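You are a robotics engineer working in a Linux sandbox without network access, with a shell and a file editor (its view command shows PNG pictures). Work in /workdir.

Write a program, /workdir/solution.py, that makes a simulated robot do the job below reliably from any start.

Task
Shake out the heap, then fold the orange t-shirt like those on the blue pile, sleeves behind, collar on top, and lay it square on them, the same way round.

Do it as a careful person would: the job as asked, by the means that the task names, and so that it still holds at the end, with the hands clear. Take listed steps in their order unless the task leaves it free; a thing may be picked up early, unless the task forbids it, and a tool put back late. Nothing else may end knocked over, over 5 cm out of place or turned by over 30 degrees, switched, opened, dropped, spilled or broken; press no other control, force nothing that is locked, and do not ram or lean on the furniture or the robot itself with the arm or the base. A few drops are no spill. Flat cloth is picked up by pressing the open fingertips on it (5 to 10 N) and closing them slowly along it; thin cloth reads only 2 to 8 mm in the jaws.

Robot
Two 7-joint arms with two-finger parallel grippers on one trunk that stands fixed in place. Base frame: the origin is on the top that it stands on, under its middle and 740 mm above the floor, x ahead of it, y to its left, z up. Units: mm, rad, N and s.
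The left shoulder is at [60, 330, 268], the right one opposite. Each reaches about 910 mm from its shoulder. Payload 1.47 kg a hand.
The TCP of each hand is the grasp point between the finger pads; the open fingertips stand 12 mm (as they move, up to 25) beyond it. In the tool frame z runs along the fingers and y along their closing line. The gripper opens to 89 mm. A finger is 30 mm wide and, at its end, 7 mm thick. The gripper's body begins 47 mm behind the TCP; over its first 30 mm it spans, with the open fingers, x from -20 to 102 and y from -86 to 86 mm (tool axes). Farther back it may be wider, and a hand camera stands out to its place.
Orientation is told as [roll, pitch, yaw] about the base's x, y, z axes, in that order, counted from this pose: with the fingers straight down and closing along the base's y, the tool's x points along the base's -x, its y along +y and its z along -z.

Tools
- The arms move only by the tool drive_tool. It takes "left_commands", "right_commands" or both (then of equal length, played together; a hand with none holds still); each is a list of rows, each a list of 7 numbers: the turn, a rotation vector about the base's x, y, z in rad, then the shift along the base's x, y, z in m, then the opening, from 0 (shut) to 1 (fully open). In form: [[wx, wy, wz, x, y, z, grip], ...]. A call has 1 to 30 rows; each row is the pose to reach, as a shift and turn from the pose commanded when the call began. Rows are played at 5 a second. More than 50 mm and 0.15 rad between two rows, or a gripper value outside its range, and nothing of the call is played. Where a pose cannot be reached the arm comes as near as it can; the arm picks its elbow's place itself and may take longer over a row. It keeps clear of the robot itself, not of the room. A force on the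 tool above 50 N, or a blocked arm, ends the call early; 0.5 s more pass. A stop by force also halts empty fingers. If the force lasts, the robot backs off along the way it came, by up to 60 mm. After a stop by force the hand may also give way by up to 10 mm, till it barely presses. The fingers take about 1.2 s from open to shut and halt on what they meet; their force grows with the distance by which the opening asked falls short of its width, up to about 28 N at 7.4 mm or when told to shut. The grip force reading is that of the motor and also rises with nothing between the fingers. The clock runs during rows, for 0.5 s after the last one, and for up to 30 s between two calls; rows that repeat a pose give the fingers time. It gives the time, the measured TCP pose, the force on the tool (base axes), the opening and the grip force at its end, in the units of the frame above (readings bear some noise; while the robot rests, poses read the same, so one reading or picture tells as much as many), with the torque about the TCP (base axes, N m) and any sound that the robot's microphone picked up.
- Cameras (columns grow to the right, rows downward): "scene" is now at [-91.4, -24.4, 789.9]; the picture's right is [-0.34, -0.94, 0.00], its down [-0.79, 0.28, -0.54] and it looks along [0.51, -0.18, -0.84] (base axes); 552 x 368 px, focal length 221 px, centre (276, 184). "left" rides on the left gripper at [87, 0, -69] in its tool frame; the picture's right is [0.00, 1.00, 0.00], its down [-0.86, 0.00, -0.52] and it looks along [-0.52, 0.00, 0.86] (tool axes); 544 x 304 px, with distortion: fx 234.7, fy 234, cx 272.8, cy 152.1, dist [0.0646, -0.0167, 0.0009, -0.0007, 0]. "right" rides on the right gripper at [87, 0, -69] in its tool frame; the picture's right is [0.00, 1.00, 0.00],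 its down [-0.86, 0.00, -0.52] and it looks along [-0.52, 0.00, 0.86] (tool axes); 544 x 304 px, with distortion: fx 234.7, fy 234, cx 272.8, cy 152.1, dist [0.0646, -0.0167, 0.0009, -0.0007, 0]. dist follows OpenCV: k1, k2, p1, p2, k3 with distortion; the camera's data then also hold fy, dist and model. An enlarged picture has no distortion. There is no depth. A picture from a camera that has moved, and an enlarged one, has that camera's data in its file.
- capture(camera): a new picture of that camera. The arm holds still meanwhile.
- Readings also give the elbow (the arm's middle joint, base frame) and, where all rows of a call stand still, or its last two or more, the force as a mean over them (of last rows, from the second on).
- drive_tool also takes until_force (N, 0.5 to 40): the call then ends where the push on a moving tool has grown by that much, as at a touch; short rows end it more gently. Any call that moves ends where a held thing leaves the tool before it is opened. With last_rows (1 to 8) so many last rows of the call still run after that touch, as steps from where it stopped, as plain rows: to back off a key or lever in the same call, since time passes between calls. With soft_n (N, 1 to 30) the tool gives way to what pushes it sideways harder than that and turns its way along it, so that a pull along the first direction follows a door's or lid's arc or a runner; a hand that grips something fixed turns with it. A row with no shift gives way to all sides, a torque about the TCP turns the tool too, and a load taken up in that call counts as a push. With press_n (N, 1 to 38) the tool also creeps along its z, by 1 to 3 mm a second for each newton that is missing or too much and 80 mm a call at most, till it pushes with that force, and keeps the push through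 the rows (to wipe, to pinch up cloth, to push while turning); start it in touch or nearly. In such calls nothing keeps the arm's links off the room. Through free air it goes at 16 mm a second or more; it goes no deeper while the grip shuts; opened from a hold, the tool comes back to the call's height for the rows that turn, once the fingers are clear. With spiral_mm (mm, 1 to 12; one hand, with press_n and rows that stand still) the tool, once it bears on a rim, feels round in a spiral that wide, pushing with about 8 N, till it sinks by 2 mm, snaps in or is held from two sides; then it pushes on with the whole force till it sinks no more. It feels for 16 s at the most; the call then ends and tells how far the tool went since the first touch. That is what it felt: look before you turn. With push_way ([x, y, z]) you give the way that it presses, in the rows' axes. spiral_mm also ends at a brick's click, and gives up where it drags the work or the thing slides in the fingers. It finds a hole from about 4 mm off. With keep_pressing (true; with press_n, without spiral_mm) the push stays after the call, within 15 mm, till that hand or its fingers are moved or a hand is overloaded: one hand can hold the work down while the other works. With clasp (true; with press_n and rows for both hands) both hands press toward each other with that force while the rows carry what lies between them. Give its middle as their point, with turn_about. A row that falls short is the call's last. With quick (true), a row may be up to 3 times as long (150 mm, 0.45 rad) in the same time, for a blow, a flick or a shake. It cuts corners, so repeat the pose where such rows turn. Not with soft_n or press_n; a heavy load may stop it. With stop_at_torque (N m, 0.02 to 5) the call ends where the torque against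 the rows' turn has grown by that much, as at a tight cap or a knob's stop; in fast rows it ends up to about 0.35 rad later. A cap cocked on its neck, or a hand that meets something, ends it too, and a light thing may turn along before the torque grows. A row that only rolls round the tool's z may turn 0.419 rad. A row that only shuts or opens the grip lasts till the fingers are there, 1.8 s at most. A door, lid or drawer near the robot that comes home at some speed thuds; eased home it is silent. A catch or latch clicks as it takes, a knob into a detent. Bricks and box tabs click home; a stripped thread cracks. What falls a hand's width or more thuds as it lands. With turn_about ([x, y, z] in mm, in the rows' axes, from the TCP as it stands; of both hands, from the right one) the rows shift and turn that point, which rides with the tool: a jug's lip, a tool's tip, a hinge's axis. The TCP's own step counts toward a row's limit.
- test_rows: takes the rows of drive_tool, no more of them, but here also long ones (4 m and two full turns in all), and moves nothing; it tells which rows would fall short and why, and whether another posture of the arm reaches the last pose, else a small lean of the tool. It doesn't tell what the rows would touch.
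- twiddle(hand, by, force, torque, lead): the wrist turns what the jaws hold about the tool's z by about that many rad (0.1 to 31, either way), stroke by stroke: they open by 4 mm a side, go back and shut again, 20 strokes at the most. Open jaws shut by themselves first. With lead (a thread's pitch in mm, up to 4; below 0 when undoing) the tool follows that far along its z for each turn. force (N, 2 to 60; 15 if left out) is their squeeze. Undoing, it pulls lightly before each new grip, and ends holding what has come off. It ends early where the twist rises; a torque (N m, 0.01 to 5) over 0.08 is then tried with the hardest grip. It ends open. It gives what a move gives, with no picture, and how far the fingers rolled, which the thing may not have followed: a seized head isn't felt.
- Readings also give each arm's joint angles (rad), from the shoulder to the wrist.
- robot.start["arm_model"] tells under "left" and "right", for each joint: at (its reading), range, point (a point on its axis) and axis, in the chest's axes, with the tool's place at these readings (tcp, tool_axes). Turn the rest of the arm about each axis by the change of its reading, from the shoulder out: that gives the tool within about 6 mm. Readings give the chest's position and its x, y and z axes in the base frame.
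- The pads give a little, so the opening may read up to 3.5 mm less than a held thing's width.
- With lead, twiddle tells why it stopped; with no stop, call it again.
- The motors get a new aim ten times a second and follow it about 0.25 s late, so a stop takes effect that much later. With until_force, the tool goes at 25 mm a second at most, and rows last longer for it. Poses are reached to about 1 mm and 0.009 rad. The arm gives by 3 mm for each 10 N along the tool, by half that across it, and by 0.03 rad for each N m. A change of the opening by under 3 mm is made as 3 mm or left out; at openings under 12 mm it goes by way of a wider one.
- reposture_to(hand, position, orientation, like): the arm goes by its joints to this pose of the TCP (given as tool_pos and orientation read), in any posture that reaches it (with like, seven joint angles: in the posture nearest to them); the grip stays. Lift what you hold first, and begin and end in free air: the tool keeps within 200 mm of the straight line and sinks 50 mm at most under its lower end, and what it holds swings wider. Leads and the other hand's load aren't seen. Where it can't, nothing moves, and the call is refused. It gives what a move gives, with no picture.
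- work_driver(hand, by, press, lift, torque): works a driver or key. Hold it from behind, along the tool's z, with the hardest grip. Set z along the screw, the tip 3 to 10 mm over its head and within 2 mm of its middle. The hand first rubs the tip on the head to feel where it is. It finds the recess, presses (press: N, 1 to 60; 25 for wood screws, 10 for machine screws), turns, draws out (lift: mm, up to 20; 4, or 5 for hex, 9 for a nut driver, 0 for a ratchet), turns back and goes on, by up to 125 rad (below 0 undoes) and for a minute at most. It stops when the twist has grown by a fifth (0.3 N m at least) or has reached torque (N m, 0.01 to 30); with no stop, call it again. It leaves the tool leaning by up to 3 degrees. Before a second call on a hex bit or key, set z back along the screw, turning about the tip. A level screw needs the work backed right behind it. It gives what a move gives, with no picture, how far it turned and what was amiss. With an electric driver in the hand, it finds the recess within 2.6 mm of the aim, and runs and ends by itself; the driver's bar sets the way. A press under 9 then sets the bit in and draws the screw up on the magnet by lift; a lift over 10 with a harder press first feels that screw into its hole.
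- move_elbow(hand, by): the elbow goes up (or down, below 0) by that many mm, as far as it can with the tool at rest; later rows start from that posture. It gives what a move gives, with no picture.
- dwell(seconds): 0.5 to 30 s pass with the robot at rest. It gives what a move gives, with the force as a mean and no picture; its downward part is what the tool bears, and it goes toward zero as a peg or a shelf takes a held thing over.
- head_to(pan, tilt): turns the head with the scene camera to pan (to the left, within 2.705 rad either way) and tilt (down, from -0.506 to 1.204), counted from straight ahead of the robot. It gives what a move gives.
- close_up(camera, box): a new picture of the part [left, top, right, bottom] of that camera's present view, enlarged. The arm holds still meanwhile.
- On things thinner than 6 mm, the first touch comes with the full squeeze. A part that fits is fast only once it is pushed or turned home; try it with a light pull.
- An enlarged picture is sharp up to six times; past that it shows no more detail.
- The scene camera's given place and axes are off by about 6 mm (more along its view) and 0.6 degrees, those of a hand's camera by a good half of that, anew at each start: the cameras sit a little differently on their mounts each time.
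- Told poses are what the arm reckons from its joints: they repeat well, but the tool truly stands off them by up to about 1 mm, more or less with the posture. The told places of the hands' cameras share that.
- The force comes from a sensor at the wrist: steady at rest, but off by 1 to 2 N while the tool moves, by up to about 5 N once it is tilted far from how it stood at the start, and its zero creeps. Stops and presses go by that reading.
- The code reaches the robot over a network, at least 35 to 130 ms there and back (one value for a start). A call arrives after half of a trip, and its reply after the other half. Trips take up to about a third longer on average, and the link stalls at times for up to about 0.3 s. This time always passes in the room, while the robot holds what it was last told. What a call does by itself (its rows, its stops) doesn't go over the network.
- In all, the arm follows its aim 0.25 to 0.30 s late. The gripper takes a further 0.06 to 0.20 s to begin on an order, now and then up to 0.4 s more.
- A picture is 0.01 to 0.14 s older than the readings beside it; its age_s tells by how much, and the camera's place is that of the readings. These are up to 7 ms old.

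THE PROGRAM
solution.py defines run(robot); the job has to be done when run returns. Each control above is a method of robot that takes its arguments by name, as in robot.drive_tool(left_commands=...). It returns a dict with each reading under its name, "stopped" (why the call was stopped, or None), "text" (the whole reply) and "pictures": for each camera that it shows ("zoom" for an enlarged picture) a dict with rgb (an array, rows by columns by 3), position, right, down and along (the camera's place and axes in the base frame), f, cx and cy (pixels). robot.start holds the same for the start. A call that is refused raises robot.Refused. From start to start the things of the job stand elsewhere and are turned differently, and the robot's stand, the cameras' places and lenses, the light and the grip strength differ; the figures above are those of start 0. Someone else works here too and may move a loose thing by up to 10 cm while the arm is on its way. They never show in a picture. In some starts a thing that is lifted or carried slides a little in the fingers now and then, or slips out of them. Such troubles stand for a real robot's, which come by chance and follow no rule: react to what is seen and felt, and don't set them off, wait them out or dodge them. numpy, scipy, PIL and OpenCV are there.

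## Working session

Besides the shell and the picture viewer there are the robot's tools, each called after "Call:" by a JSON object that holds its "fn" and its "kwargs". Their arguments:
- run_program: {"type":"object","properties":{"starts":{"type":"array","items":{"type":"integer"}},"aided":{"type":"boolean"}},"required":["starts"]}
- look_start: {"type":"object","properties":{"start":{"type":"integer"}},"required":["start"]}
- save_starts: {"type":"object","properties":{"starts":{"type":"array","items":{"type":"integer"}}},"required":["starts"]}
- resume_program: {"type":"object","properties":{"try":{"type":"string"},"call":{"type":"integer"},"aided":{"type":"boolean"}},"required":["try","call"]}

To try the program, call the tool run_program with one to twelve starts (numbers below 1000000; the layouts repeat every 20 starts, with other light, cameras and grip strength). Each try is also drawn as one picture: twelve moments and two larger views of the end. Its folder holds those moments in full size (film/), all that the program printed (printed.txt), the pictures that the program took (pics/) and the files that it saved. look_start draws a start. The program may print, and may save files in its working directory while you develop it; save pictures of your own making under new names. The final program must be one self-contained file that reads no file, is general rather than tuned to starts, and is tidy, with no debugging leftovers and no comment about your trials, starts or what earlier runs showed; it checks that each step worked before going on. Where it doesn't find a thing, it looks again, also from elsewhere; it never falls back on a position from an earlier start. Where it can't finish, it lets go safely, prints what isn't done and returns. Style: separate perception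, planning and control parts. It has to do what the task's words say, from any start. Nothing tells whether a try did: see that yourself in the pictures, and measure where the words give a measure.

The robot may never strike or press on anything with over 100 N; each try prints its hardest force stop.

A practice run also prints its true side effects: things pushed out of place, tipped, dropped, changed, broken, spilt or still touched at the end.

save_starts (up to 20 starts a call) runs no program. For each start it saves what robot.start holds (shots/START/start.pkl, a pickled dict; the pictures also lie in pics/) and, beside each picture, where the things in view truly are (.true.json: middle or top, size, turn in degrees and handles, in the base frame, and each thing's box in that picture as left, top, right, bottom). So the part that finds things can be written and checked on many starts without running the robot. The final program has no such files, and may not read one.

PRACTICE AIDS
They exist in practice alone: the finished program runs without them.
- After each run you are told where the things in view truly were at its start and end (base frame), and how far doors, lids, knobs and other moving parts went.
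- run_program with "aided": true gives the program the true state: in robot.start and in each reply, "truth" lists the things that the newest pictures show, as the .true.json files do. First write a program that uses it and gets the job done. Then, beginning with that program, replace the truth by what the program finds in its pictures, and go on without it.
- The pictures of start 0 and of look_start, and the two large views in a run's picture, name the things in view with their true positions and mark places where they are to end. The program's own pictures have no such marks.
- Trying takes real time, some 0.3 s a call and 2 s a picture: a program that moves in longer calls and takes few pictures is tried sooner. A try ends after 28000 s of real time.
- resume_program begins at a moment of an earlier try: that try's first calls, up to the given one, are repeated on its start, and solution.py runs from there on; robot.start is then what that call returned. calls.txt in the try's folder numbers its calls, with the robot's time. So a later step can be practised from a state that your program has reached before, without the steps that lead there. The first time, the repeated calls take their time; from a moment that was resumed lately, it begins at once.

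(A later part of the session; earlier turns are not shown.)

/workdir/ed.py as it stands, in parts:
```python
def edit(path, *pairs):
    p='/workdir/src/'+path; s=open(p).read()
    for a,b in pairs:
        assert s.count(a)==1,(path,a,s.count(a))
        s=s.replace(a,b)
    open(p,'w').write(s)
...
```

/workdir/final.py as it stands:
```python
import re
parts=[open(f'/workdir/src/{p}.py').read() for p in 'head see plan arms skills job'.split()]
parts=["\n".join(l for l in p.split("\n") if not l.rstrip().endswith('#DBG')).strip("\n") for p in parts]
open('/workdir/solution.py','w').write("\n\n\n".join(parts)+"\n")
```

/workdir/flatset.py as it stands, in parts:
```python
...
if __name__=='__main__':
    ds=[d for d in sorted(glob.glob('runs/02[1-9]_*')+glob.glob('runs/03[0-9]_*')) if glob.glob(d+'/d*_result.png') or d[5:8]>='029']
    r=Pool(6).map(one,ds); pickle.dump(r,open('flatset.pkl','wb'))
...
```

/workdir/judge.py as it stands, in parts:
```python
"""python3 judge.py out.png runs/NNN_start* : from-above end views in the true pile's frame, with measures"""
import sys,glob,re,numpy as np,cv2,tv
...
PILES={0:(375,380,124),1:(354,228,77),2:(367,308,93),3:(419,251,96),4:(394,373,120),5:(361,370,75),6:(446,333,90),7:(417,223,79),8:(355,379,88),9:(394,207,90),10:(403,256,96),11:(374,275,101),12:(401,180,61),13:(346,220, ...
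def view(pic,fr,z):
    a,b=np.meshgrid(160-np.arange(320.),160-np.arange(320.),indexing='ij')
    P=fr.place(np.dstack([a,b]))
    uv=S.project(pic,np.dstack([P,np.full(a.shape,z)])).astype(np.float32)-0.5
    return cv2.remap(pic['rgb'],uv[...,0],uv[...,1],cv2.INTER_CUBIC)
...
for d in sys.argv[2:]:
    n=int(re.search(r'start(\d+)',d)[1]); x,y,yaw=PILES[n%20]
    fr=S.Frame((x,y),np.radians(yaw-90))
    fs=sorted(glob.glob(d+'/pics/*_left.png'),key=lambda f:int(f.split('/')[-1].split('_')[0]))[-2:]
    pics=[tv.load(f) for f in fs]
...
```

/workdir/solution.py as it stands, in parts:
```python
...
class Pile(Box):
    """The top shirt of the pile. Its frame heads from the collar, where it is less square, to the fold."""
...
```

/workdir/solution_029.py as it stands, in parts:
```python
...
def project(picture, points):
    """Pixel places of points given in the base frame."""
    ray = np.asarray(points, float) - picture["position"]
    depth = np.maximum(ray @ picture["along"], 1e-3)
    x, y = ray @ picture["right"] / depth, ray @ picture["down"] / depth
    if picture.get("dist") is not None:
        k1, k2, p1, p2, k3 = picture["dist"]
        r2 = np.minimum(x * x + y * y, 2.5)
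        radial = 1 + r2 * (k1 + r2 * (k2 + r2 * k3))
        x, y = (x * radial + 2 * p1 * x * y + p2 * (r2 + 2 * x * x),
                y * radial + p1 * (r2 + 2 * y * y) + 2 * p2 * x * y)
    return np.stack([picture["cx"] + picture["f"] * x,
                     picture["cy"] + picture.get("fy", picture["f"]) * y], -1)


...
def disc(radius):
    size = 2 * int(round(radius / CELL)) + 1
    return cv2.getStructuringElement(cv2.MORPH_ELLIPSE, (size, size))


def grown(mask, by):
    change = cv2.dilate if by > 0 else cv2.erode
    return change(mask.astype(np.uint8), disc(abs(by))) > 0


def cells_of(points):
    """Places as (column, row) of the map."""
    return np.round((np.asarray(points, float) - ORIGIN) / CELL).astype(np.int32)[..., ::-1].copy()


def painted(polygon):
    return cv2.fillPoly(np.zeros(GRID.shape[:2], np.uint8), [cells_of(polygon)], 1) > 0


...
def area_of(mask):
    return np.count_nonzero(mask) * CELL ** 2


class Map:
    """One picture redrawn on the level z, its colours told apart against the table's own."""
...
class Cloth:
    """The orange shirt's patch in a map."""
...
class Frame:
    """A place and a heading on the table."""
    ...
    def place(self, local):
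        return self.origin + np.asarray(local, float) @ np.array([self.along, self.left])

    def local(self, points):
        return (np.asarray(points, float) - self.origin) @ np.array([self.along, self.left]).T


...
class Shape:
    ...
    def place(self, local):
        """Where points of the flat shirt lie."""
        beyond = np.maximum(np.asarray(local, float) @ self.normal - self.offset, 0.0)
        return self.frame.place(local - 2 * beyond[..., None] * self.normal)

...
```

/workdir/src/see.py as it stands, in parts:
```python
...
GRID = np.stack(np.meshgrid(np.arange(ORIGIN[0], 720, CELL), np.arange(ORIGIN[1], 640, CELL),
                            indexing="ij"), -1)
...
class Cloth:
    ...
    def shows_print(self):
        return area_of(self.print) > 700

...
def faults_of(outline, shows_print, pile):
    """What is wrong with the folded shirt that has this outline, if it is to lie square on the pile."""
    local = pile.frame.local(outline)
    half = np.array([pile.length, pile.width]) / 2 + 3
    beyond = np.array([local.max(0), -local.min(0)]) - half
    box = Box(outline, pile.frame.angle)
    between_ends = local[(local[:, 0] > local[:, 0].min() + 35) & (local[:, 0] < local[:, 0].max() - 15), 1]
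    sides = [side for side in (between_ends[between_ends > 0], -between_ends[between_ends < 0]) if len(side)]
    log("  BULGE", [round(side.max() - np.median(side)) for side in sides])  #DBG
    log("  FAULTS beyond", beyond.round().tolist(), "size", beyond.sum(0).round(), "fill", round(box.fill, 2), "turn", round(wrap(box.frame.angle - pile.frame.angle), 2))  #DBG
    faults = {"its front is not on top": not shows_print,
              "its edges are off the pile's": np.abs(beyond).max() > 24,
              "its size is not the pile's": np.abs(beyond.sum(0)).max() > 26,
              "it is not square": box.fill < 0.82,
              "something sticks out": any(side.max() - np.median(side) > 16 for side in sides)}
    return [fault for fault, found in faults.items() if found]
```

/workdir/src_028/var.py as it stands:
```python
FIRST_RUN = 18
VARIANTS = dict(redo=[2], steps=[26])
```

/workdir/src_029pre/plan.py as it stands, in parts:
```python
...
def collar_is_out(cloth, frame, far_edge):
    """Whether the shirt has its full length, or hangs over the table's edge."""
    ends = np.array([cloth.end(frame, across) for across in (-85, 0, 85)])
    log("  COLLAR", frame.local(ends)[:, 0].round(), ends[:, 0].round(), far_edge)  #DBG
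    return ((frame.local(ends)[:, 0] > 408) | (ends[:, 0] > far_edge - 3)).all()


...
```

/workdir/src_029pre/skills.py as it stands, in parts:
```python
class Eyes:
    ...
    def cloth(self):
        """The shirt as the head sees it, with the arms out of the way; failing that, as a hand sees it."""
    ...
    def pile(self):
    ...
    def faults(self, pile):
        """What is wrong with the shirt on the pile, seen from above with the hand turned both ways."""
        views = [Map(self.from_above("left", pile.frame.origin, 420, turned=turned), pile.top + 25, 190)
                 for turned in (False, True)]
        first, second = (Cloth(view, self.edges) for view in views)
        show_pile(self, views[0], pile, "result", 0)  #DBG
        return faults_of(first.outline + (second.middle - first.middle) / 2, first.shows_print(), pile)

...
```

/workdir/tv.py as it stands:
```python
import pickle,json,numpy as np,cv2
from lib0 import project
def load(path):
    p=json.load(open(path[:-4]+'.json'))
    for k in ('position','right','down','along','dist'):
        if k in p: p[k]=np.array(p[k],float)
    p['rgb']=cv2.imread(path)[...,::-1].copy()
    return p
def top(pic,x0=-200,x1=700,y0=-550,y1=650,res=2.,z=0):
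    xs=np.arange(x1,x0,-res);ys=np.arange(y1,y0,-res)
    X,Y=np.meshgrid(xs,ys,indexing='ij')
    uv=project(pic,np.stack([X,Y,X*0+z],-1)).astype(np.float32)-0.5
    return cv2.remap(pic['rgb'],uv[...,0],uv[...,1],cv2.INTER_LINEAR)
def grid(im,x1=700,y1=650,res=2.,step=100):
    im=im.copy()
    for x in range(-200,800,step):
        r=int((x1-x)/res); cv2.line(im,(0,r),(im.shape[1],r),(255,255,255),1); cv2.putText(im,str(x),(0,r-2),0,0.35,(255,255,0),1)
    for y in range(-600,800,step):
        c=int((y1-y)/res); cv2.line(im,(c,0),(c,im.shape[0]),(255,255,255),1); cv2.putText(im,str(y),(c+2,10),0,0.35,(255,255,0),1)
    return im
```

View /workdir/s5.png

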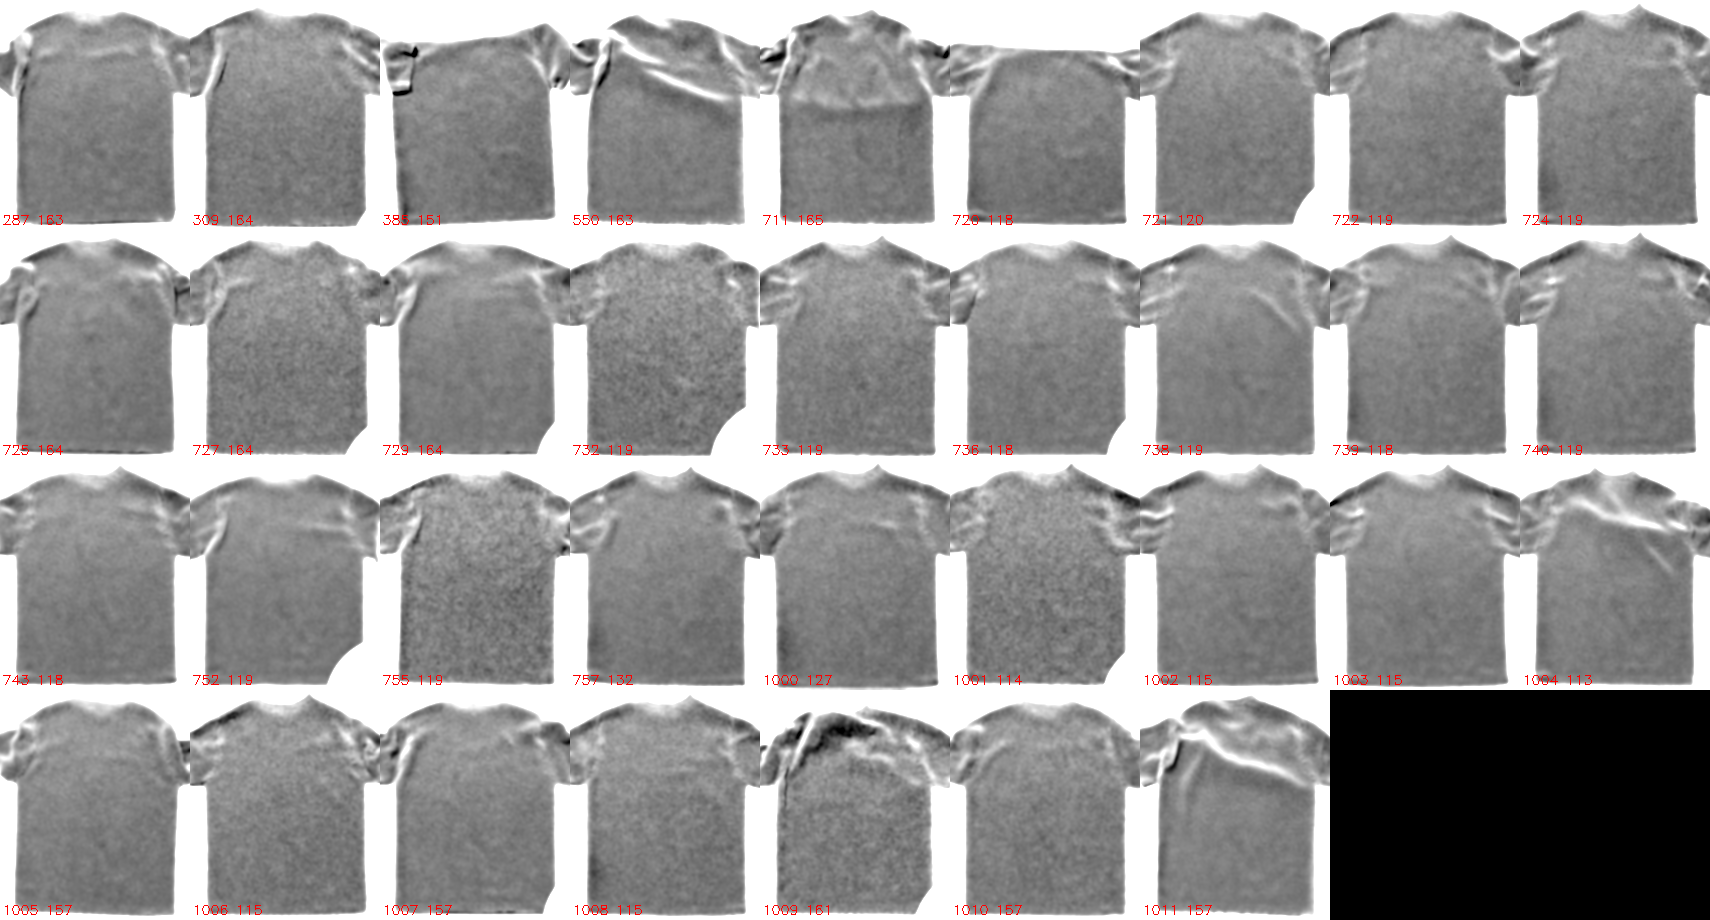

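View /workdir/s6.png

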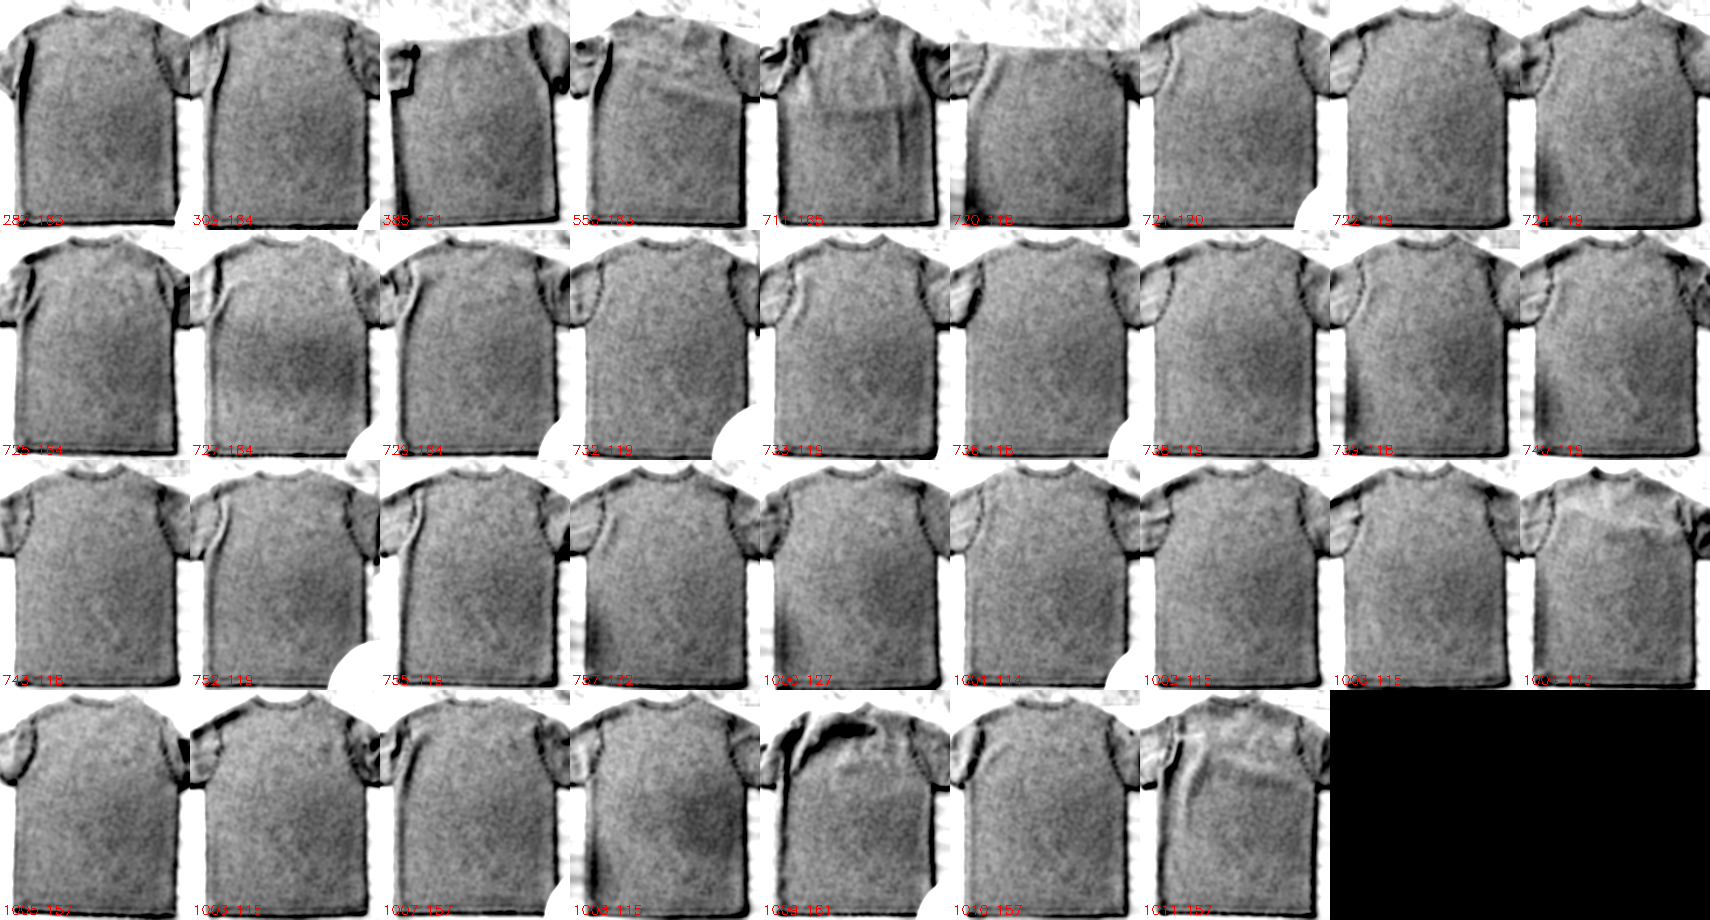

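```bash
cd /workdir && cat > ridge2.py <<'EOF'
import pickle,cv2,numpy as np,tv,sys
import solution_029 as S
from multiprocessing import Pool
def num(f): return int(f.split('/')[-1].split('_')[0])
def ridges(sheen,inside,s1,s2):
    def mean(sg): return cv2.GaussianBlur(sheen*inside,(0,0),sg)/(cv2.GaussianBlur(inside,(0,0),sg)+1e-6)
    return np.abs(mean(s1)-mean(s2))[inside>0]
def one(x):
    f,score,o,a,edges=x; m=S.Map(tv.load(f),5); c=S.Cloth(m,edges); fr=S.Frame(o,a)
    sheen=((m.light[...,2]-m.light[...,0])/2).astype(np.float32)
    inside=(S.painted(fr.place([(150,105),(375,95),(375,-95),(150,-105)]))&S.grown(c.mask&c.known,-20)).astype(np.float32)
    v=ridges(sheen,inside,2.0,10); w=ridges(sheen,inside,2.5,12)
    return f,o[0]-(edges[0]-422),np.percentile(v,98),np.percentile(w,97),w.std()*0+np.sqrt((w**2).mean()),np.median(w)
if __name__=='__main__':
    r=pickle.load(open('flatset.pkl','rb'))
    xs=[x for d,o in r for x in o if x[1]>0.925]
    res=Pool(6).map(one,xs); by={}
    for f,over,*v in res: by.setdefault(f.split('/')[1],[]).append((num(f),over,*v))
    for d,l in by.items(): print(d[-7:],'  '.join('%d%s:%.0f/%.0f'%(n,'*' if over>20 else '',1000*a,1000*b) for n,over,a,b,c,e in l))
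EOF
OMP_NUM_THREADS=1 python3 ridge2.py
```

```text
tart252 80:48/40  104*:18/15  117:17/14
tart273 104*:19/17  118:15/13
tart287 150*:19/17  163:26/22
tart309 128:73/59  151*:17/15  164:15/12  177:16/13
tart322 178*:49/41  191:27/23
tart373 108*:71/61  122:35/30  123:36/30  136:26/21  137:28/22
tart385 128:16/13  151*:20/18  164:19/13  186*:29/25  199:21/18  221*:32/28  234:18/16  235:15/14  247:85/67  268:44/36  289*:25/21
tart408 81:19/16  105*:23/20  119:18/14  120:16/13  134:17/14  135:16/13
tart424 105*:23/19  119:25/21  120:22/18  133:107/88  156:25/22  178*:25/21  191:23/19  192:19/16  205:45/36  206:42/33
tart441 105*:38/32  119:15/13  142*:46/37  155:21/17  168:28/24  181:35/29  182:36/30  195:95/73  196:94/73
tart480 80:23/19  104*:41/35  118:19/16  119:20/17  140:76/62  141:77/62
tart526 82:20/18  106*:22/20  120:18/14  133:13/12  134:13/12  155:179/160  177:35/29  199*:34/28  212:19/16  225:16/13  226:16/13  246:110/93  247:109/91
tart550 150*:141/121  163:114/100  164:115/99  185:102/88  198:99/86  199:101/87
tart574 106*:236/198  120:33/27  133:26/22  146:25/21  147:25/21  168:52/41  169:55/43
tart595 105*:17/16  119:12/10  133:12/11  134:13/11  155:117/94  199*:44/37  212:16/13  213:15/13  233:60/49  234:60/49
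tart603 80:34/29  105*:18/16  119:13/11  120:12/10  134:26/22  135:24/21  158*:17/16  171:14/12  172:13/11  185:22/19  186:22/19  208*:17/15  221:15/12
tart636 83:19/16  107*:44/36  121:20/17  122:16/13  136:32/27  137:35/30  160*:20/18  173:17/14  174:16/13  187:27/24  188:27/24  210*:49/40  223:21/18
tart657 80:15/12  105*:18/16  119:20/16  120:22/18  134:21/18  135:20/17  158*:19/16  171:17/14  172:17/14  185:37/31  186:35/29  208*:14/13  221:14/12
tart678 105*:20/18  119:15/13  120:15/12  134:29/24  135:29/24  158*:14/14  171:12/10  172:13/11  185:26/22  186:26/22  208*:16/14  221:13/11
tart699 110*:32/27  124:28/23  125:24/20  139:35/28  140:33/27  165*:24/20  178:21/18  179:21/17  192:39/33  193:35/30  217*:25/20  230:21/17
tart711 152*:106/89  165:41/36  166:40/36  179:83/72  180:82/71  204*:73/55  217:76/67  218:75/66  231:53/46  232:53/46
tart720 94:15/13  118*:19/17  132:13/11  133:13/11  147:15/12  148:15/12
tart721 82:15/13  106*:28/26  120:14/11  121:14/12  134:14/11  135:14/12
tart722 81:15/13  105*:16/15  119:13/12  120:12/11  134:14/12  135:14/12
tart724 81:14/12  105*:25/22  119:16/13  120:16/13  134:18/15  135:17/15
tart725 151*:142/128  164:24/21  165:23/21  178:26/24  179:27/25
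tart727 151*:21/17  164:22/17  165:19/16  178:21/18  179:20/17
tart729 151*:54/45  164:23/21  165:23/20
tart732 81:84/68  105*:40/36  119:20/16  120:19/16  134:22/18  149:22/17  162:24/19  175:43/34  189:41/33  190:42/31
tart733 80:37/32  105*:16/14  119:16/14  120:15/13  134:16/13  135:15/13
tart736 104*:29/26  118:16/13  119:15/13  132:15/13  133:16/13
tart738 105*:47/39  119:24/20  120:24/20
tart739 80:16/14  104*:21/18  118:19/15  119:18/15  133:17/14  134:17/15
tart740 81:24/18  105*:17/16  119:17/14  120:19/15
tart743 80:17/14  104*:20/21  118:18/14  119:17/14  133:14/12  134:13/11
tart746 95*:87/59
tart752 81:17/14  105*:43/37  119:22/19  132:17/15  133:19/15  150:89/73
tart755 105*:26/21  119:22/18  120:17/14  134:26/22  135:25/20
tart757 81:28/22  118*:19/17  132:13/11  133:13/11  146:14/12  147:14/12
art1000 91:14/12  114*:28/25  127:21/16  139:31/26
art1001 78:44/36  101*:29/24  114:20/15
art1002 79:22/19  102*:21/19  115:19/16  127:16/14
art1003 78:24/21  102*:17/17  115:12/11  128:13/12
art1004 100*:90/80  113:73/67  126:89/71
art1005 145*:15/12  157:15/13  169:22/19
art1006 102*:28/23  115:22/17
art1007 123:40/33  145*:28/24  157:20/17  169:35/29
art1008 78:17/14  102*:28/24  115:20/18
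art1009 149*:99/86  161:86/83  173:84/70
art1010 145*:21/17  157:22/19  169:21/17
art1011 124:43/36  145*:111/100  157:96/90  169:87/80
```

```bash
cd /workdir && cat > crease.py <<'EOF'
import glob,re,cv2,numpy as np,tv
import solution_029 as S
exec(open('judge.py').read().split('\n')[3])
def num(f): return int(f.split('/')[-1].split('_')[0])
def check_views(d):
    n=int(re.search(r'start(\d+)',d)[1]); x,y,yaw=PILES[n%20]; out=[]
    for f in sorted(glob.glob(d+'/pics/*_left.png'),key=num):
        p=tv.load(f)
        if np.hypot(*(p['position'][:2]-(x,y)))<25 and abs(p['position'][2]-420)<8 and num(f)>150: out.append(p)
    return out[:2],S.Frame((x,y),np.radians(yaw-90))
if __name__=='__main__':
    rows=[]
    for d in sorted(glob.glob('runs/0[123][0-9]_*')):
        if not(glob.glob(d+'/d*_result.png') or d[5:8]>='029'): continue
        ps,fr=check_views(d); vals=[];ims=[]
        for p in ps:
            m=S.Map(p,67,190)
            try: c=S.Cloth(m,(2000,-2000))
            except S.Trouble: continue
            inside=S.grown(c.mask,-10)&(fr.local(S.GRID)[...,0]>-15)
            g=(2*m.light[...,1]).astype(np.float32)
            bh=cv2.morphologyEx(g,cv2.MORPH_BLACKHAT,S.disc(8))
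            bh=bh*inside
            vals.append([S.area_of(bh>t) for t in (0.12,0.16,0.2,0.25)])
            col,row=S.cells_of(fr.origin); ims.append(np.clip(bh*800,0,255).astype(np.uint8)[row-75:row+75,col-75:col+75][::-1,::-1].copy())
        if vals: rows.append((np.mean(vals,0)[1],d,vals,ims))
    rows.sort(key=lambda r:-r[0])
    for r in rows[:30]: print(r[1],r[2])
    t=[]
    for r in rows[:24]:
        im=cv2.resize(np.hstack([r[3][0],r[3][-1]]),(450,225)); cv2.putText(im,r[1][5:],(2,14),0,0.5,255,1); t.append(im)
    cv2.imwrite('s7.png',np.vstack([np.hstack(t[k:k+4]) for k in range(0,24,4)]))
EOF
python3 crease.py
```

```text
runs/019_start180 [[np.float64(3252.0), np.float64(2340.0), np.float64(1804.0), np.float64(1352.0)], [np.float64(3468.0), np.float64(2524.0), np.float64(1964.0), np.float64(1528.0)]]
runs/017_start222 [[np.float64(1504.0), np.float64(1096.0), np.float64(796.0), np.float64(520.0)], [np.float64(1512.0), np.float64(1076.0), np.float64(712.0), np.float64(444.0)]]
runs/017_start167 [[np.float64(716.0), np.float64(520.0), np.float64(372.0), np.float64(256.0)], [np.float64(964.0), np.float64(720.0), np.float64(544.0), np.float64(376.0)]]
runs/029_start1011 [[np.float64(876.0), np.float64(572.0), np.float64(376.0), np.float64(188.0)], [np.float64(752.0), np.float64(504.0), np.float64(316.0), np.float64(160.0)]]
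runs/014_start32 [[np.float64(552.0), np.float64(376.0), np.float64(248.0), np.float64(124.0)], [np.float64(508.0), np.float64(312.0), np.float64(228.0), np.float64(160.0)]]
runs/014_start1 [[np.float64(636.0), np.float64(244.0), np.float64(132.0), np.float64(16.0)], [np.float64(792.0), np.float64(316.0), np.float64(156.0), np.float64(32.0)]]
runs/014_start65 [[np.float64(532.0), np.float64(216.0), np.float64(80.0), np.float64(20.0)], [np.float64(664.0), np.float64(276.0), np.float64(104.0), np.float64(28.0)]]
runs/029_start1004 [[np.float64(428.0), np.float64(240.0), np.float64(128.0), np.float64(36.0)], [np.float64(560.0), np.float64(248.0), np.float64(116.0), np.float64(28.0)]]
runs/028_start757 [[np.float64(516.0), np.float64(236.0), np.float64(68.0), np.float64(0.0)], [np.float64(544.0), np.float64(240.0), np.float64(72.0), np.float64(8.0)]]
runs/026_start699 [[np.float64(452.0), np.float64(156.0), np.float64(44.0), np.float64(12.0)], [np.float64(524.0), np.float64(232.0), np.float64(64.0), np.float64(12.0)]]
runs/028_start746 [[np.float64(528.0), np.float64(196.0), np.float64(48.0), np.float64(4.0)], [np.float64(592.0), np.float64(192.0), np.float64(68.0), np.float64(12.0)]]
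runs/028_start740 [[np.float64(400.0), np.float64(184.0), np.float64(116.0), np.float64(44.0)], [np.float64(372.0), np.float64(200.0), np.float64(128.0), np.float64(36.0)]]
runs/017_start209 [[np.float64(352.0), np.float64(124.0), np.float64(40.0), np.float64(0.0)], [np.float64(444.0), np.float64(216.0), np.float64(92.0), np.float64(8.0)]]
runs/026_start711 [[np.float64(344.0), np.float64(156.0), np.float64(88.0), np.float64(32.0)], [np.float64(292.0), np.float64(148.0), np.float64(72.0), np.float64(12.0)]]
runs/023_start424 [[np.float64(420.0), np.float64(192.0), np.float64(48.0), np.float64(0.0)], [np.float64(328.0), np.float64(96.0), np.float64(12.0), np.float64(4.0)]]
runs/029_start1007 [[np.float64(388.0), np.float64(96.0), np.float64(32.0), np.float64(0.0)], [np.float64(464.0), np.float64(156.0), np.float64(24.0), np.float64(0.0)]]
runs/019_start173 [[np.float64(432.0), np.float64(120.0), np.float64(20.0), np.float64(4.0)], [np.float64(392.0), np.float64(124.0), np.float64(28.0), np.float64(4.0)]]
runs/026_start636 [[np.float64(252.0), np.float64(108.0), np.float64(36.0), np.float64(8.0)], [np.float64(224.0), np.float64(116.0), np.float64(20.0), np.float64(0.0)]]
runs/019_start223 [[np.float64(492.0), np.float64(144.0), np.float64(20.0), np.float64(0.0)], [np.float64(328.0), np.float64(68.0), np.float64(28.0), np.float64(0.0)]]
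runs/023_start385 [[np.float64(160.0), np.float64(96.0), np.float64(36.0), np.float64(8.0)], [np.float64(188.0), np.float64(104.0), np.float64(60.0), np.float64(16.0)]]
runs/025_start574 [[np.float64(152.0), np.float64(104.0), np.float64(36.0), np.float64(16.0)], [np.float64(180.0), np.float64(96.0), np.float64(44.0), np.float64(24.0)]]
runs/025_start550 [[np.float64(236.0), np.float64(112.0), np.float64(40.0), np.float64(12.0)], [np.float64(212.0), np.float64(84.0), np.float64(48.0), np.float64(12.0)]]
runs/029_start1008 [[np.float64(192.0), np.float64(84.0), np.float64(60.0), np.float64(20.0)], [np.float64(176.0), np.float64(104.0), np.float64(44.0), np.float64(28.0)]]
runs/029_start1003 [[np.float64(152.0), np.float64(68.0), np.float64(12.0), np.float64(0.0)], [np.float64(216.0), np.float64(112.0), np.float64(52.0), np.float64(20.0)]]
runs/027_start729 [[np.float64(216.0), np.float64(88.0), np.float64(40.0), np.float64(16.0)], [np.float64(240.0), np.float64(88.0), np.float64(20.0), np.float64(4.0)]]
runs/029_start1006 [[np.float64(156.0), np.float64(92.0), np.float64(48.0), np.float64(4.0)], [np.float64(200.0), np.float64(84.0), np.float64(44.0), np.float64(4.0)]]
runs/025_start526 [[np.float64(112.0), np.float64(64.0), np.float64(12.0), np.float64(0.0)], [np.float64(220.0), np.float64(108.0), np.float64(28.0), np.float64(12.0)]]
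runs/028_start752 [[np.float64(300.0), np.float64(96.0), np.float64(32.0), np.float64(8.0)], [np.float64(200.0), np.float64(76.0), np.float64(20.0), np.float64(4.0)]]
runs/021_start309 [[np.float64(208.0), np.float64(88.0), np.float64(40.0), np.float64(12.0)], [np.float64(156.0), np.float64(80.0), np.float64(20.0), np.float64(0.0)]]
runs/028_start743 [[np.float64(232.0), np.float64(80.0), np.float64(32.0), np.float64(12.0)], [np.float64(240.0), np.float64(88.0), np.float64(36.0), np.float64(16.0)]]
```

View /workdir/s7.png

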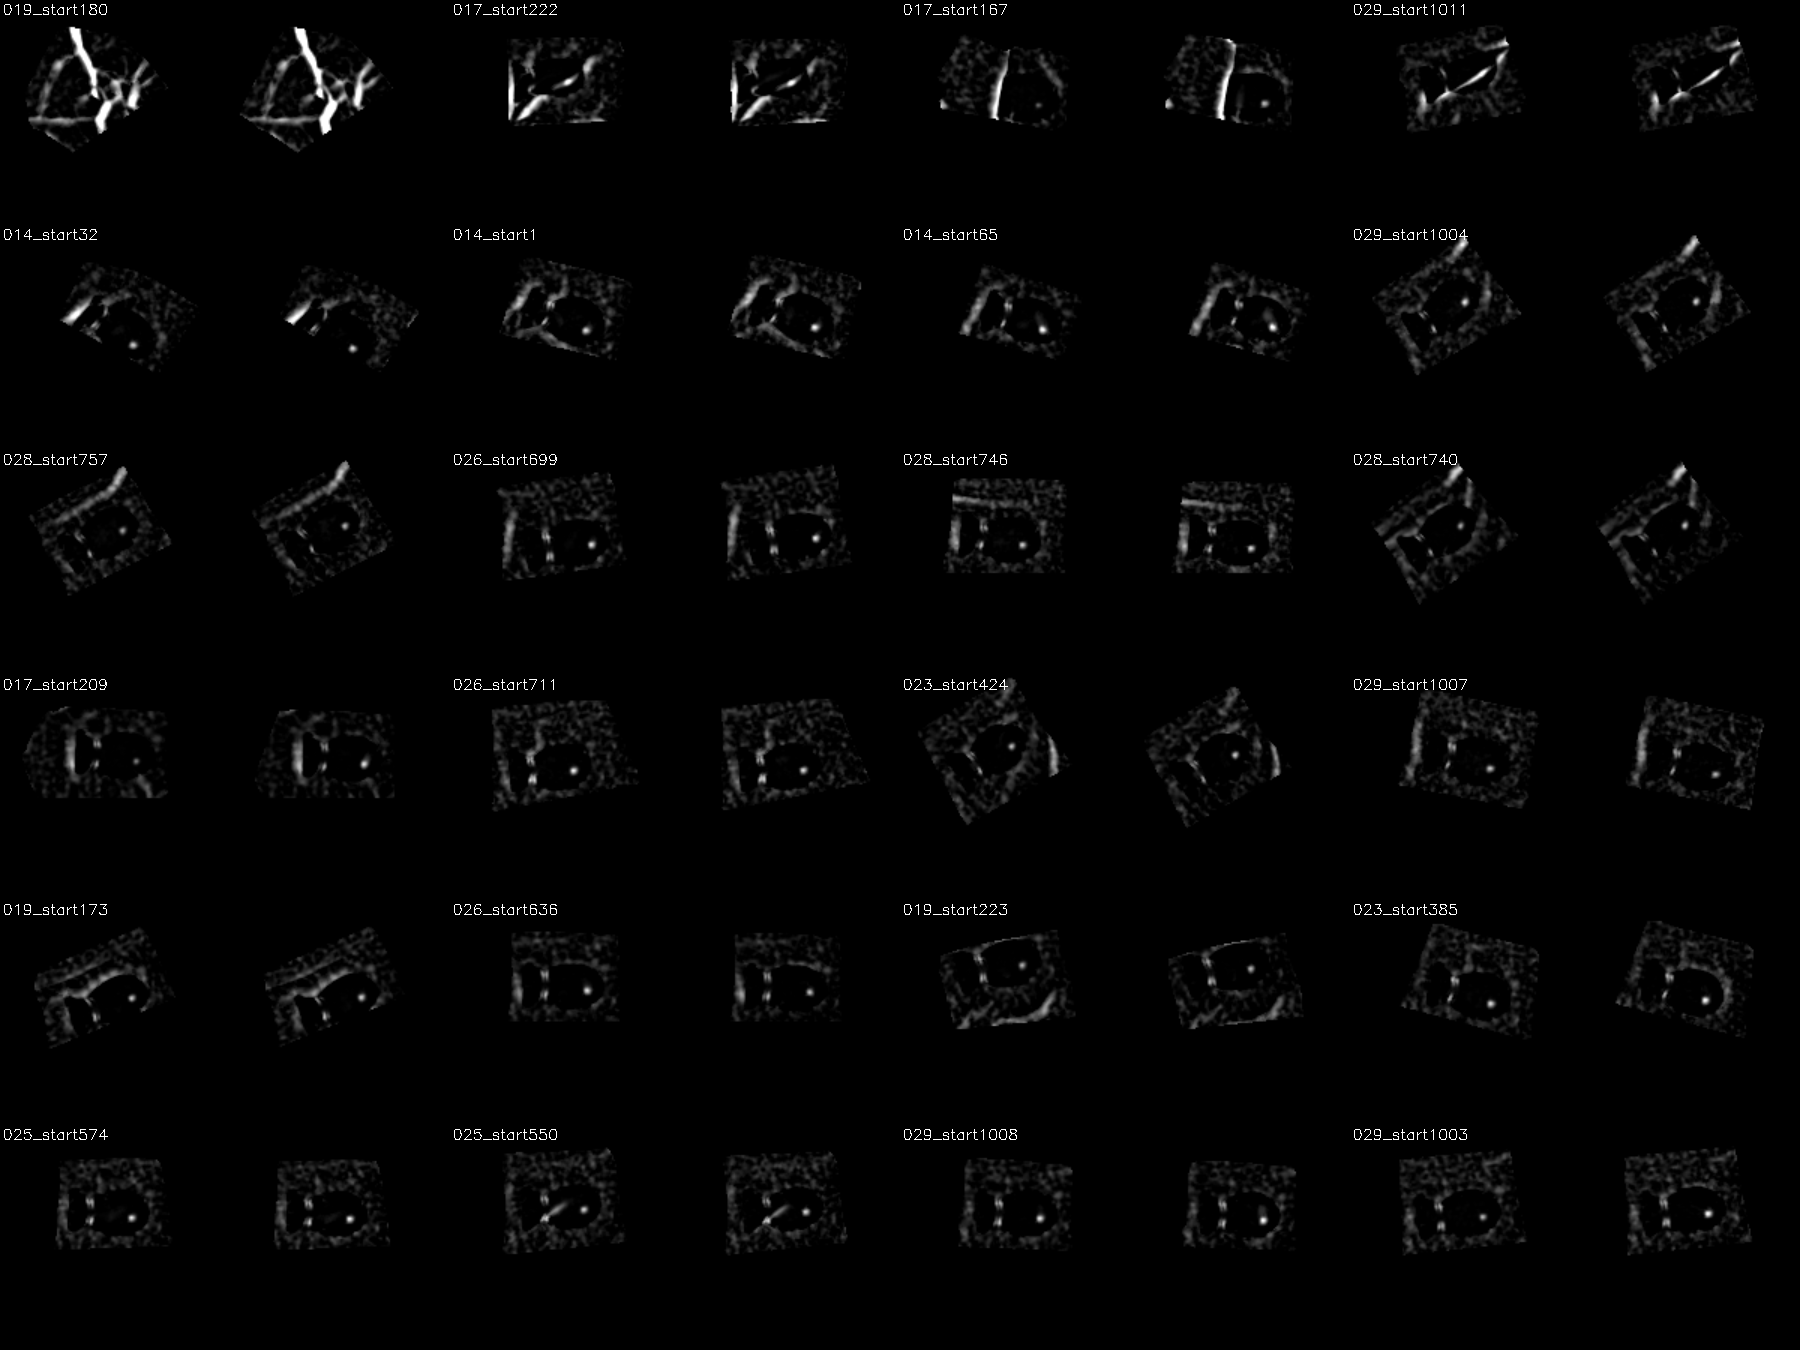

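```bash
cd /workdir && cat ed.py && grep -n "faults_of" -A3 src/*.py | head -40 && sed -n '/def straighten_and_fold/,/return True/p' src/job.py && sed -n '/def check(self)/,/def recover/p' src/job.py && sed -n '/^class Cloth/,/def extreme/p' src/see.py && cat src/var.py sm.sh lg.sh
```

```text
def edit(path, *pairs):
    p='/workdir/src/'+path; s=open(p).read()
    for a,b in pairs:
        assert s.count(a)==1,(path,a,s.count(a))
        s=s.replace(a,b)
    open(p,'w').write(s)
def between(path,a,b=None):
    s=open('/workdir/src/'+path).read(); i=s.index(a); j=s.index(b,i) if b else len(s); return s[i:j]
src/see.py:373:def faults_of(outline, shows_print, pile):
src/see.py-374-    """What is wrong with the folded shirt that has this outline, if it is to lie square on the pile."""
src/see.py-375-    local = pile.frame.local(outline)
src/see.py-376-    half = np.array([pile.length, pile.width]) / 2 + 3
--
src/skills.py:84:        return faults_of(first.outline + (second.middle - first.middle) / 2, first.shows_print(), pile)
src/skills.py-85-
src/skills.py-86-    def check(self, cloth, grips, most_wrong):
src/skills.py-87-        """Where the grips truly lie, as seen by the hands that hover over them."""
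    def straighten_and_fold(self, cloth, frame):
        """Takes the flat shirt one step on: off the table's edge, away from the pile, cuffs out, left side in.

        False if it has to be laid out anew.
        """
        grips, way, radii = side_fold(cloth, frame, 1, self.pile.width / 2)
        overhang, aside = frame.origin[0] - self.hem_x, clearance_slide(self.pile, grips[0])
        tucked = short_sleeves(cloth, frame, self.eyes.edges[1], 205 if self.untucked else 232)
        if overhang > 20:
            self.hands.slide(frame, Frame(frame.place((-overhang, 0)), frame.angle), [(45, 120), (45, -120)])
        elif not collar_is_out(cloth, frame, self.far_edge):
            return False
        elif aside:
            self.hands.slide(frame, Frame(frame.origin - (0, aside + 6), frame.angle), [(330, -110), (90, -110)])
        elif tucked and not self.untucked:
            detail(self, cloth)  #DBG
            self.hands.untuck(frame, tucked)
            self.untucked = True
        elif tucked and self.new_lays < 2:
            return False
        else:
            detail(self, cloth)  #DBG
            self.fold_side(cloth, grips, way, radii)
            self.step = self.fold_right
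        return True
    def check(self):
        """Looks at the shirt on the pile. One that is not neat is taken off again, twice at the most."""
        self.arms.park()
        hang(self, "end", self.pile, 60)  #DBG
        faults = self.eyes.faults(self.pile)
        profile(self)  #DBG
        self.arms.park()
        self.tries += 1
        if P["redo"] == 2 and self.tries == 1: faults = faults + ["test"]  #DBG
        reason = "the shirt is on the pile, but " + " and ".join(faults)
        self.require(not faults or self.tries > 2, reason)
        if faults:
            print("Not done: %s." % reason)
        self.step = None

    def recover(self):
class Cloth:
    """The orange shirt's patch in a map."""

    def __init__(self, view, edges):
        room = (GRID[..., 0] < edges[0] + 45) & (GRID[..., 1] > edges[1] - 8)
        patches = outlines(grown(grown(view.orange & room, -2), 2))
        if not patches or area_of(painted(patches[0])) < 8000:
            raise Trouble("the orange shirt is not in view")
        hull = painted(cv2.convexHull(patches[0].astype(np.float32))[:, 0])
        filled = painted(patches[0])
        self.print = view.white & filled
        self.outline = outlines(filled | (grown(view.white, 2) & hull))[0]
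        self.mask = painted(self.outline)
        self.points = GRID[self.mask]
        self.middle = self.points.mean(0)
        self.z = view.z
        on_table = (GRID[..., 0] < edges[0]) & (GRID[..., 1] > edges[1])
        self.known = on_table & view.seen & (self.mask | ~grown(view.white, 4))
        self.whole = not (grown(self.mask, 4) & ~view.seen).any()
        self.rgb = view.rgb  #DBG

    def shows_print(self):
        return area_of(self.print) > 700

    def extreme(self, near, way, within=50.0):
FIRST_RUN = 18
VARIANTS = dict(redo=[1], steps=[30])
for d in runs/$1_*; do echo == $d; grep -E "${2:-SHOW|TROUBLE|FAULTS|AIM|READY|COLLAR}" $d/log.txt | sed -E 's/ print.*//; s/  SHOW //; s/ +/ /g' | cut -c1-${3:-70} | tr '\n' ';'; echo; grep INPILE $d/log.txt | tail -1; done
grep -v -e capture -e close_up runs/$1/log.txt | sed -E 's/drive_tool //; s/ F [-0-9.]+ [-0-9.]+ / Fz/g' | cut -c1-${2:-200}
```

```bash
cd /workdir && grep -n "FAULTS" src/*.py; grep -n "FIRST_RUN\|VARIANTS" src/*.py | head; cat > e12.py <<'EOF'
from ed import edit
edit('see.py',
('''        self.z = view.z
        on_table''','''        self.z, self.light = view.z, view.light
        on_table'''),
('''        return area_of(self.print) > 700

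''','''        return area_of(self.print) > 700

    def has_ridge(self, frame):
        """Whether a ridge runs over the back of the flat shirt: its slopes look paler than level cloth."""
        back = painted(frame.place([(150, 105), (375, 95), (375, -95), (150, -105)]))
        back &= grown(self.mask & self.known, -20)
        weight = back.astype(np.float32)
        paleness = (self.light[..., 2] - self.light[..., 0]) / 2 * weight
        fine, coarse = (cv2.GaussianBlur(paleness, (0, 0), cells)[back] / cv2.GaussianBlur(weight, (0, 0), cells)[back]
                        for cells in (2, 10))
        log("  RIDGE %.0f" % (1000 * np.percentile(np.abs(fine - coarse), 98)))  #DBG
        return back.any() and np.percentile(np.abs(fine - coarse), 98) > 0.058

    def has_crease(self, frame):
        """Whether a narrow dark line runs over the folded shirt, away from the seams of its collar."""
        chest = grown(self.mask, -10) & (frame.local(GRID)[..., 0] > -15)
        darker = cv2.morphologyEx(2 * self.light[..., 1], cv2.MORPH_BLACKHAT, disc(8))
        log("  CREASE %.0f" % area_of(chest & (darker > 0.2)))  #DBG
        return area_of(chest & (darker > 0.2)) > 260

'''),
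('''def faults_of(outline, shows_print, pile):
    """What is wrong with the folded shirt that has this outline, if it is to lie square on the pile."""
''','''def faults_of(cloth, turned, pile):
    """What is wrong with the folded shirt on the pile, from two views with the camera turned half round."""
    outline = cloth.outline + (turned.middle - cloth.middle) / 2
'''),
('''not shows_print,
''','''not cloth.shows_print(),
              "it is creased": cloth.has_crease(pile.frame) and turned.has_crease(pile.frame),
'''))
edit('skills.py',
('''        first, second = (Cloth(view, self.edges) for view in views)
''',''),
('''        return faults_of(first.outline + (second.middle - first.middle) / 2, first.shows_print(), pile)
''','''        return faults_of(*[Cloth(view, self.edges) for view in views], pile)
'''))
edit('job.py',
('''        elif not collar_is_out(cloth, frame, self.far_edge):
''','''        elif not collar_is_out(cloth, frame, self.far_edge) or (self.new_lays < 2 and cloth.has_ridge(frame)):
'''))
EOF
sed -n 72,86p src/skills.py
```

```text
src/see.py:382:    log("  FAULTS beyond", beyond.round().tolist(), "size", beyond.sum(0).round(), "fill", round(box.fill, 2), "turn", round(wrap(box.frame.angle - pile.frame.angle), 2))  #DBG
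src/dbg2.py:53:    v = variant() // 20 % 6 if robot.start['time'] < 5 else int(re.findall(r'runs/(\d+)', os.getcwd())[0]) - FIRST_RUN
src/dbg2.py:54:    for k, vals in VARIANTS.items(): P[k] = vals[v % len(vals)]
src/var.py:1:FIRST_RUN = 18
src/var.py:2:VARIANTS = dict(redo=[1], steps=[30])
    def pile_moved(self):
        """Whether the head sees blue cloth beside the place where the pile was."""
        beside = grown(self.pile_patch, 60) & ~grown(self.pile_patch, 12)
        log("  beside", area_of(self.blue_by_head().blue & beside))  #DBG
        return area_of(self.blue_by_head().blue & beside) > 1200

    def faults(self, pile):
        """What is wrong with the shirt on the pile, seen from above with the hand turned both ways."""
        views = [Map(self.from_above("left", pile.frame.origin, 420, turned=turned), pile.top + 25, 190)
                 for turned in (False, True)]
        first, second = (Cloth(view, self.edges) for view in views)
        show_pile(self, views[0], pile, "result", 0)  #DBG
        return faults_of(first.outline + (second.middle - first.middle) / 2, first.shows_print(), pile)

    def check(self, cloth, grips, most_wrong):
```

```bash
cd /workdir && sed -i 's/return back.any() and np.percentile/return np.percentile/' e12.py && python3 e12.py && python3 final.py && python3 unused.py && awk 'length>120' solution.py && cp solution.py solution_030.py && cat > t30.py <<'EOF'
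import glob,re,pickle,numpy as np,tv,crease
import solution_030 as S
hits=[]
for d,o in pickle.load(open('flatset.pkl','rb')):
    for f,score,org,a,edges in o:
        if score>0.925 and org[0]-(edges[0]-422)<=20 and d[5:8]>='027':
            if S.Cloth(S.Map(tv.load(f),5),edges).has_ridge(S.Frame(org,a)): hits.append(f[5:])
print(hits)
for d in sorted(glob.glob('runs/02[79]_*')):
    ps,fr=crease.check_views(d)
    pile=S.Pile.__new__(S.Pile); pile.frame,pile.length,pile.width,pile.top=fr,226,186,42
    print(d[5:],S.faults_of(*[S.Cloth(S.Map(p,67,190),(2000,-2000)) for p in ps],pile))
EOF
python3 t30.py; printf 'FIRST_RUN = 18\nVARIANTS = dict(redo=[2], steps=[44])\n' > src/var.py; sh b.sh; python3 mock.py 0 401 180 61 | tail -2
```

```text
method never called Job far_edge
method never called Job hem_x
method never called Job spread
method never called Job fold_right
method never called Job fold_half
unused run
undefined []
['027_start732/pics/081_zoom.png', '028_start752/pics/150_zoom.png', '029_start1004/pics/113_zoom.png', '029_start1004/pics/126_zoom.png', '029_start1009/pics/161_zoom.png', '029_start1009/pics/173_zoom.png', '029_start1011/pics/157_zoom.png', '029_start1011/pics/169_zoom.png']
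027_start720 []
027_start721 []
027_start722 []
027_start724 []
027_start725 []
027_start727 []
027_start729 []
027_start732 []
027_start733 []
027_start736 []
027_start738 []
027_start739 []
029_start1000 []
029_start1001 []
029_start1002 []
029_start1003 []
029_start1004 []
029_start1005 []
029_start1006 []
029_start1007 []
029_start1008 []
029_start1009 []
029_start1010 []
029_start1011 ['it is creased']
CRASH AttributeError("'V' object has no attribute 'light'")
mock ok 38.89999999999999
```

```bash
cd /workdir && grep -n "class V" -A8 mock.py | cut -c1-200; grep -n "V()" mock.py | cut -c1-260
```

```text
45:    class V: pass
46-    def drawn(self,polys,fish=None):
47-        v=V(); v.z=5; v.seen=np.ones(m.GRID.shape[:2],bool); v.orange=np.any([m.painted(p) for p in polys if len(p)>2],0); v.white=~v.seen
48-        if fish is not None: v.white=np.linalg.norm(m.GRID-fish,axis=2)<30
49-        v.rgb=np.dstack([v.orange*200]*3).astype(np.uint8); c=m.Cloth(v,self.edges); c.by_head=True; return c
50-    faceup=len(sys.argv)>5
51-    def script(self):
52-        y=min(-20,m.free_lane(pile(0),m.SHIRT,172,56).origin[1]); g=m.free_lane(pile(0),m.clipped(m.SHIRT,np.array([0,1.]),92),150,18,(0,-0.08,-0.16)); y2=g.origin[1]; print('lanes',y,y2,g.angle)
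53-        yield m.Cloth(m.Map(tv.load(D+'004_zoom.png'),5),self.edges)
47:        v=V(); v.z=5; v.seen=np.ones(m.GRID.shape[:2],bool); v.orange=np.any([m.painted(p) for p in polys if len(p)>2],0); v.white=~v.seen
```

```bash
cd /workdir && sed -i 's/v=V(); v.z=5; /v=V(); v.z=5; v.light=np.zeros(m.GRID.shape[:2]+(3,),np.float32); /' mock.py && python3 mock.py 0 401 180 61 | tail -2; grep -n 'VARIANTS' solution.py | head -2
```

```text
CRASH StopIteration()
mock ok 247.6000000000004
1514:    for k, vals in VARIANTS.items(): P[k] = vals[v % len(vals)]
1523:VARIANTS = dict(redo=[2], steps=[44])
```

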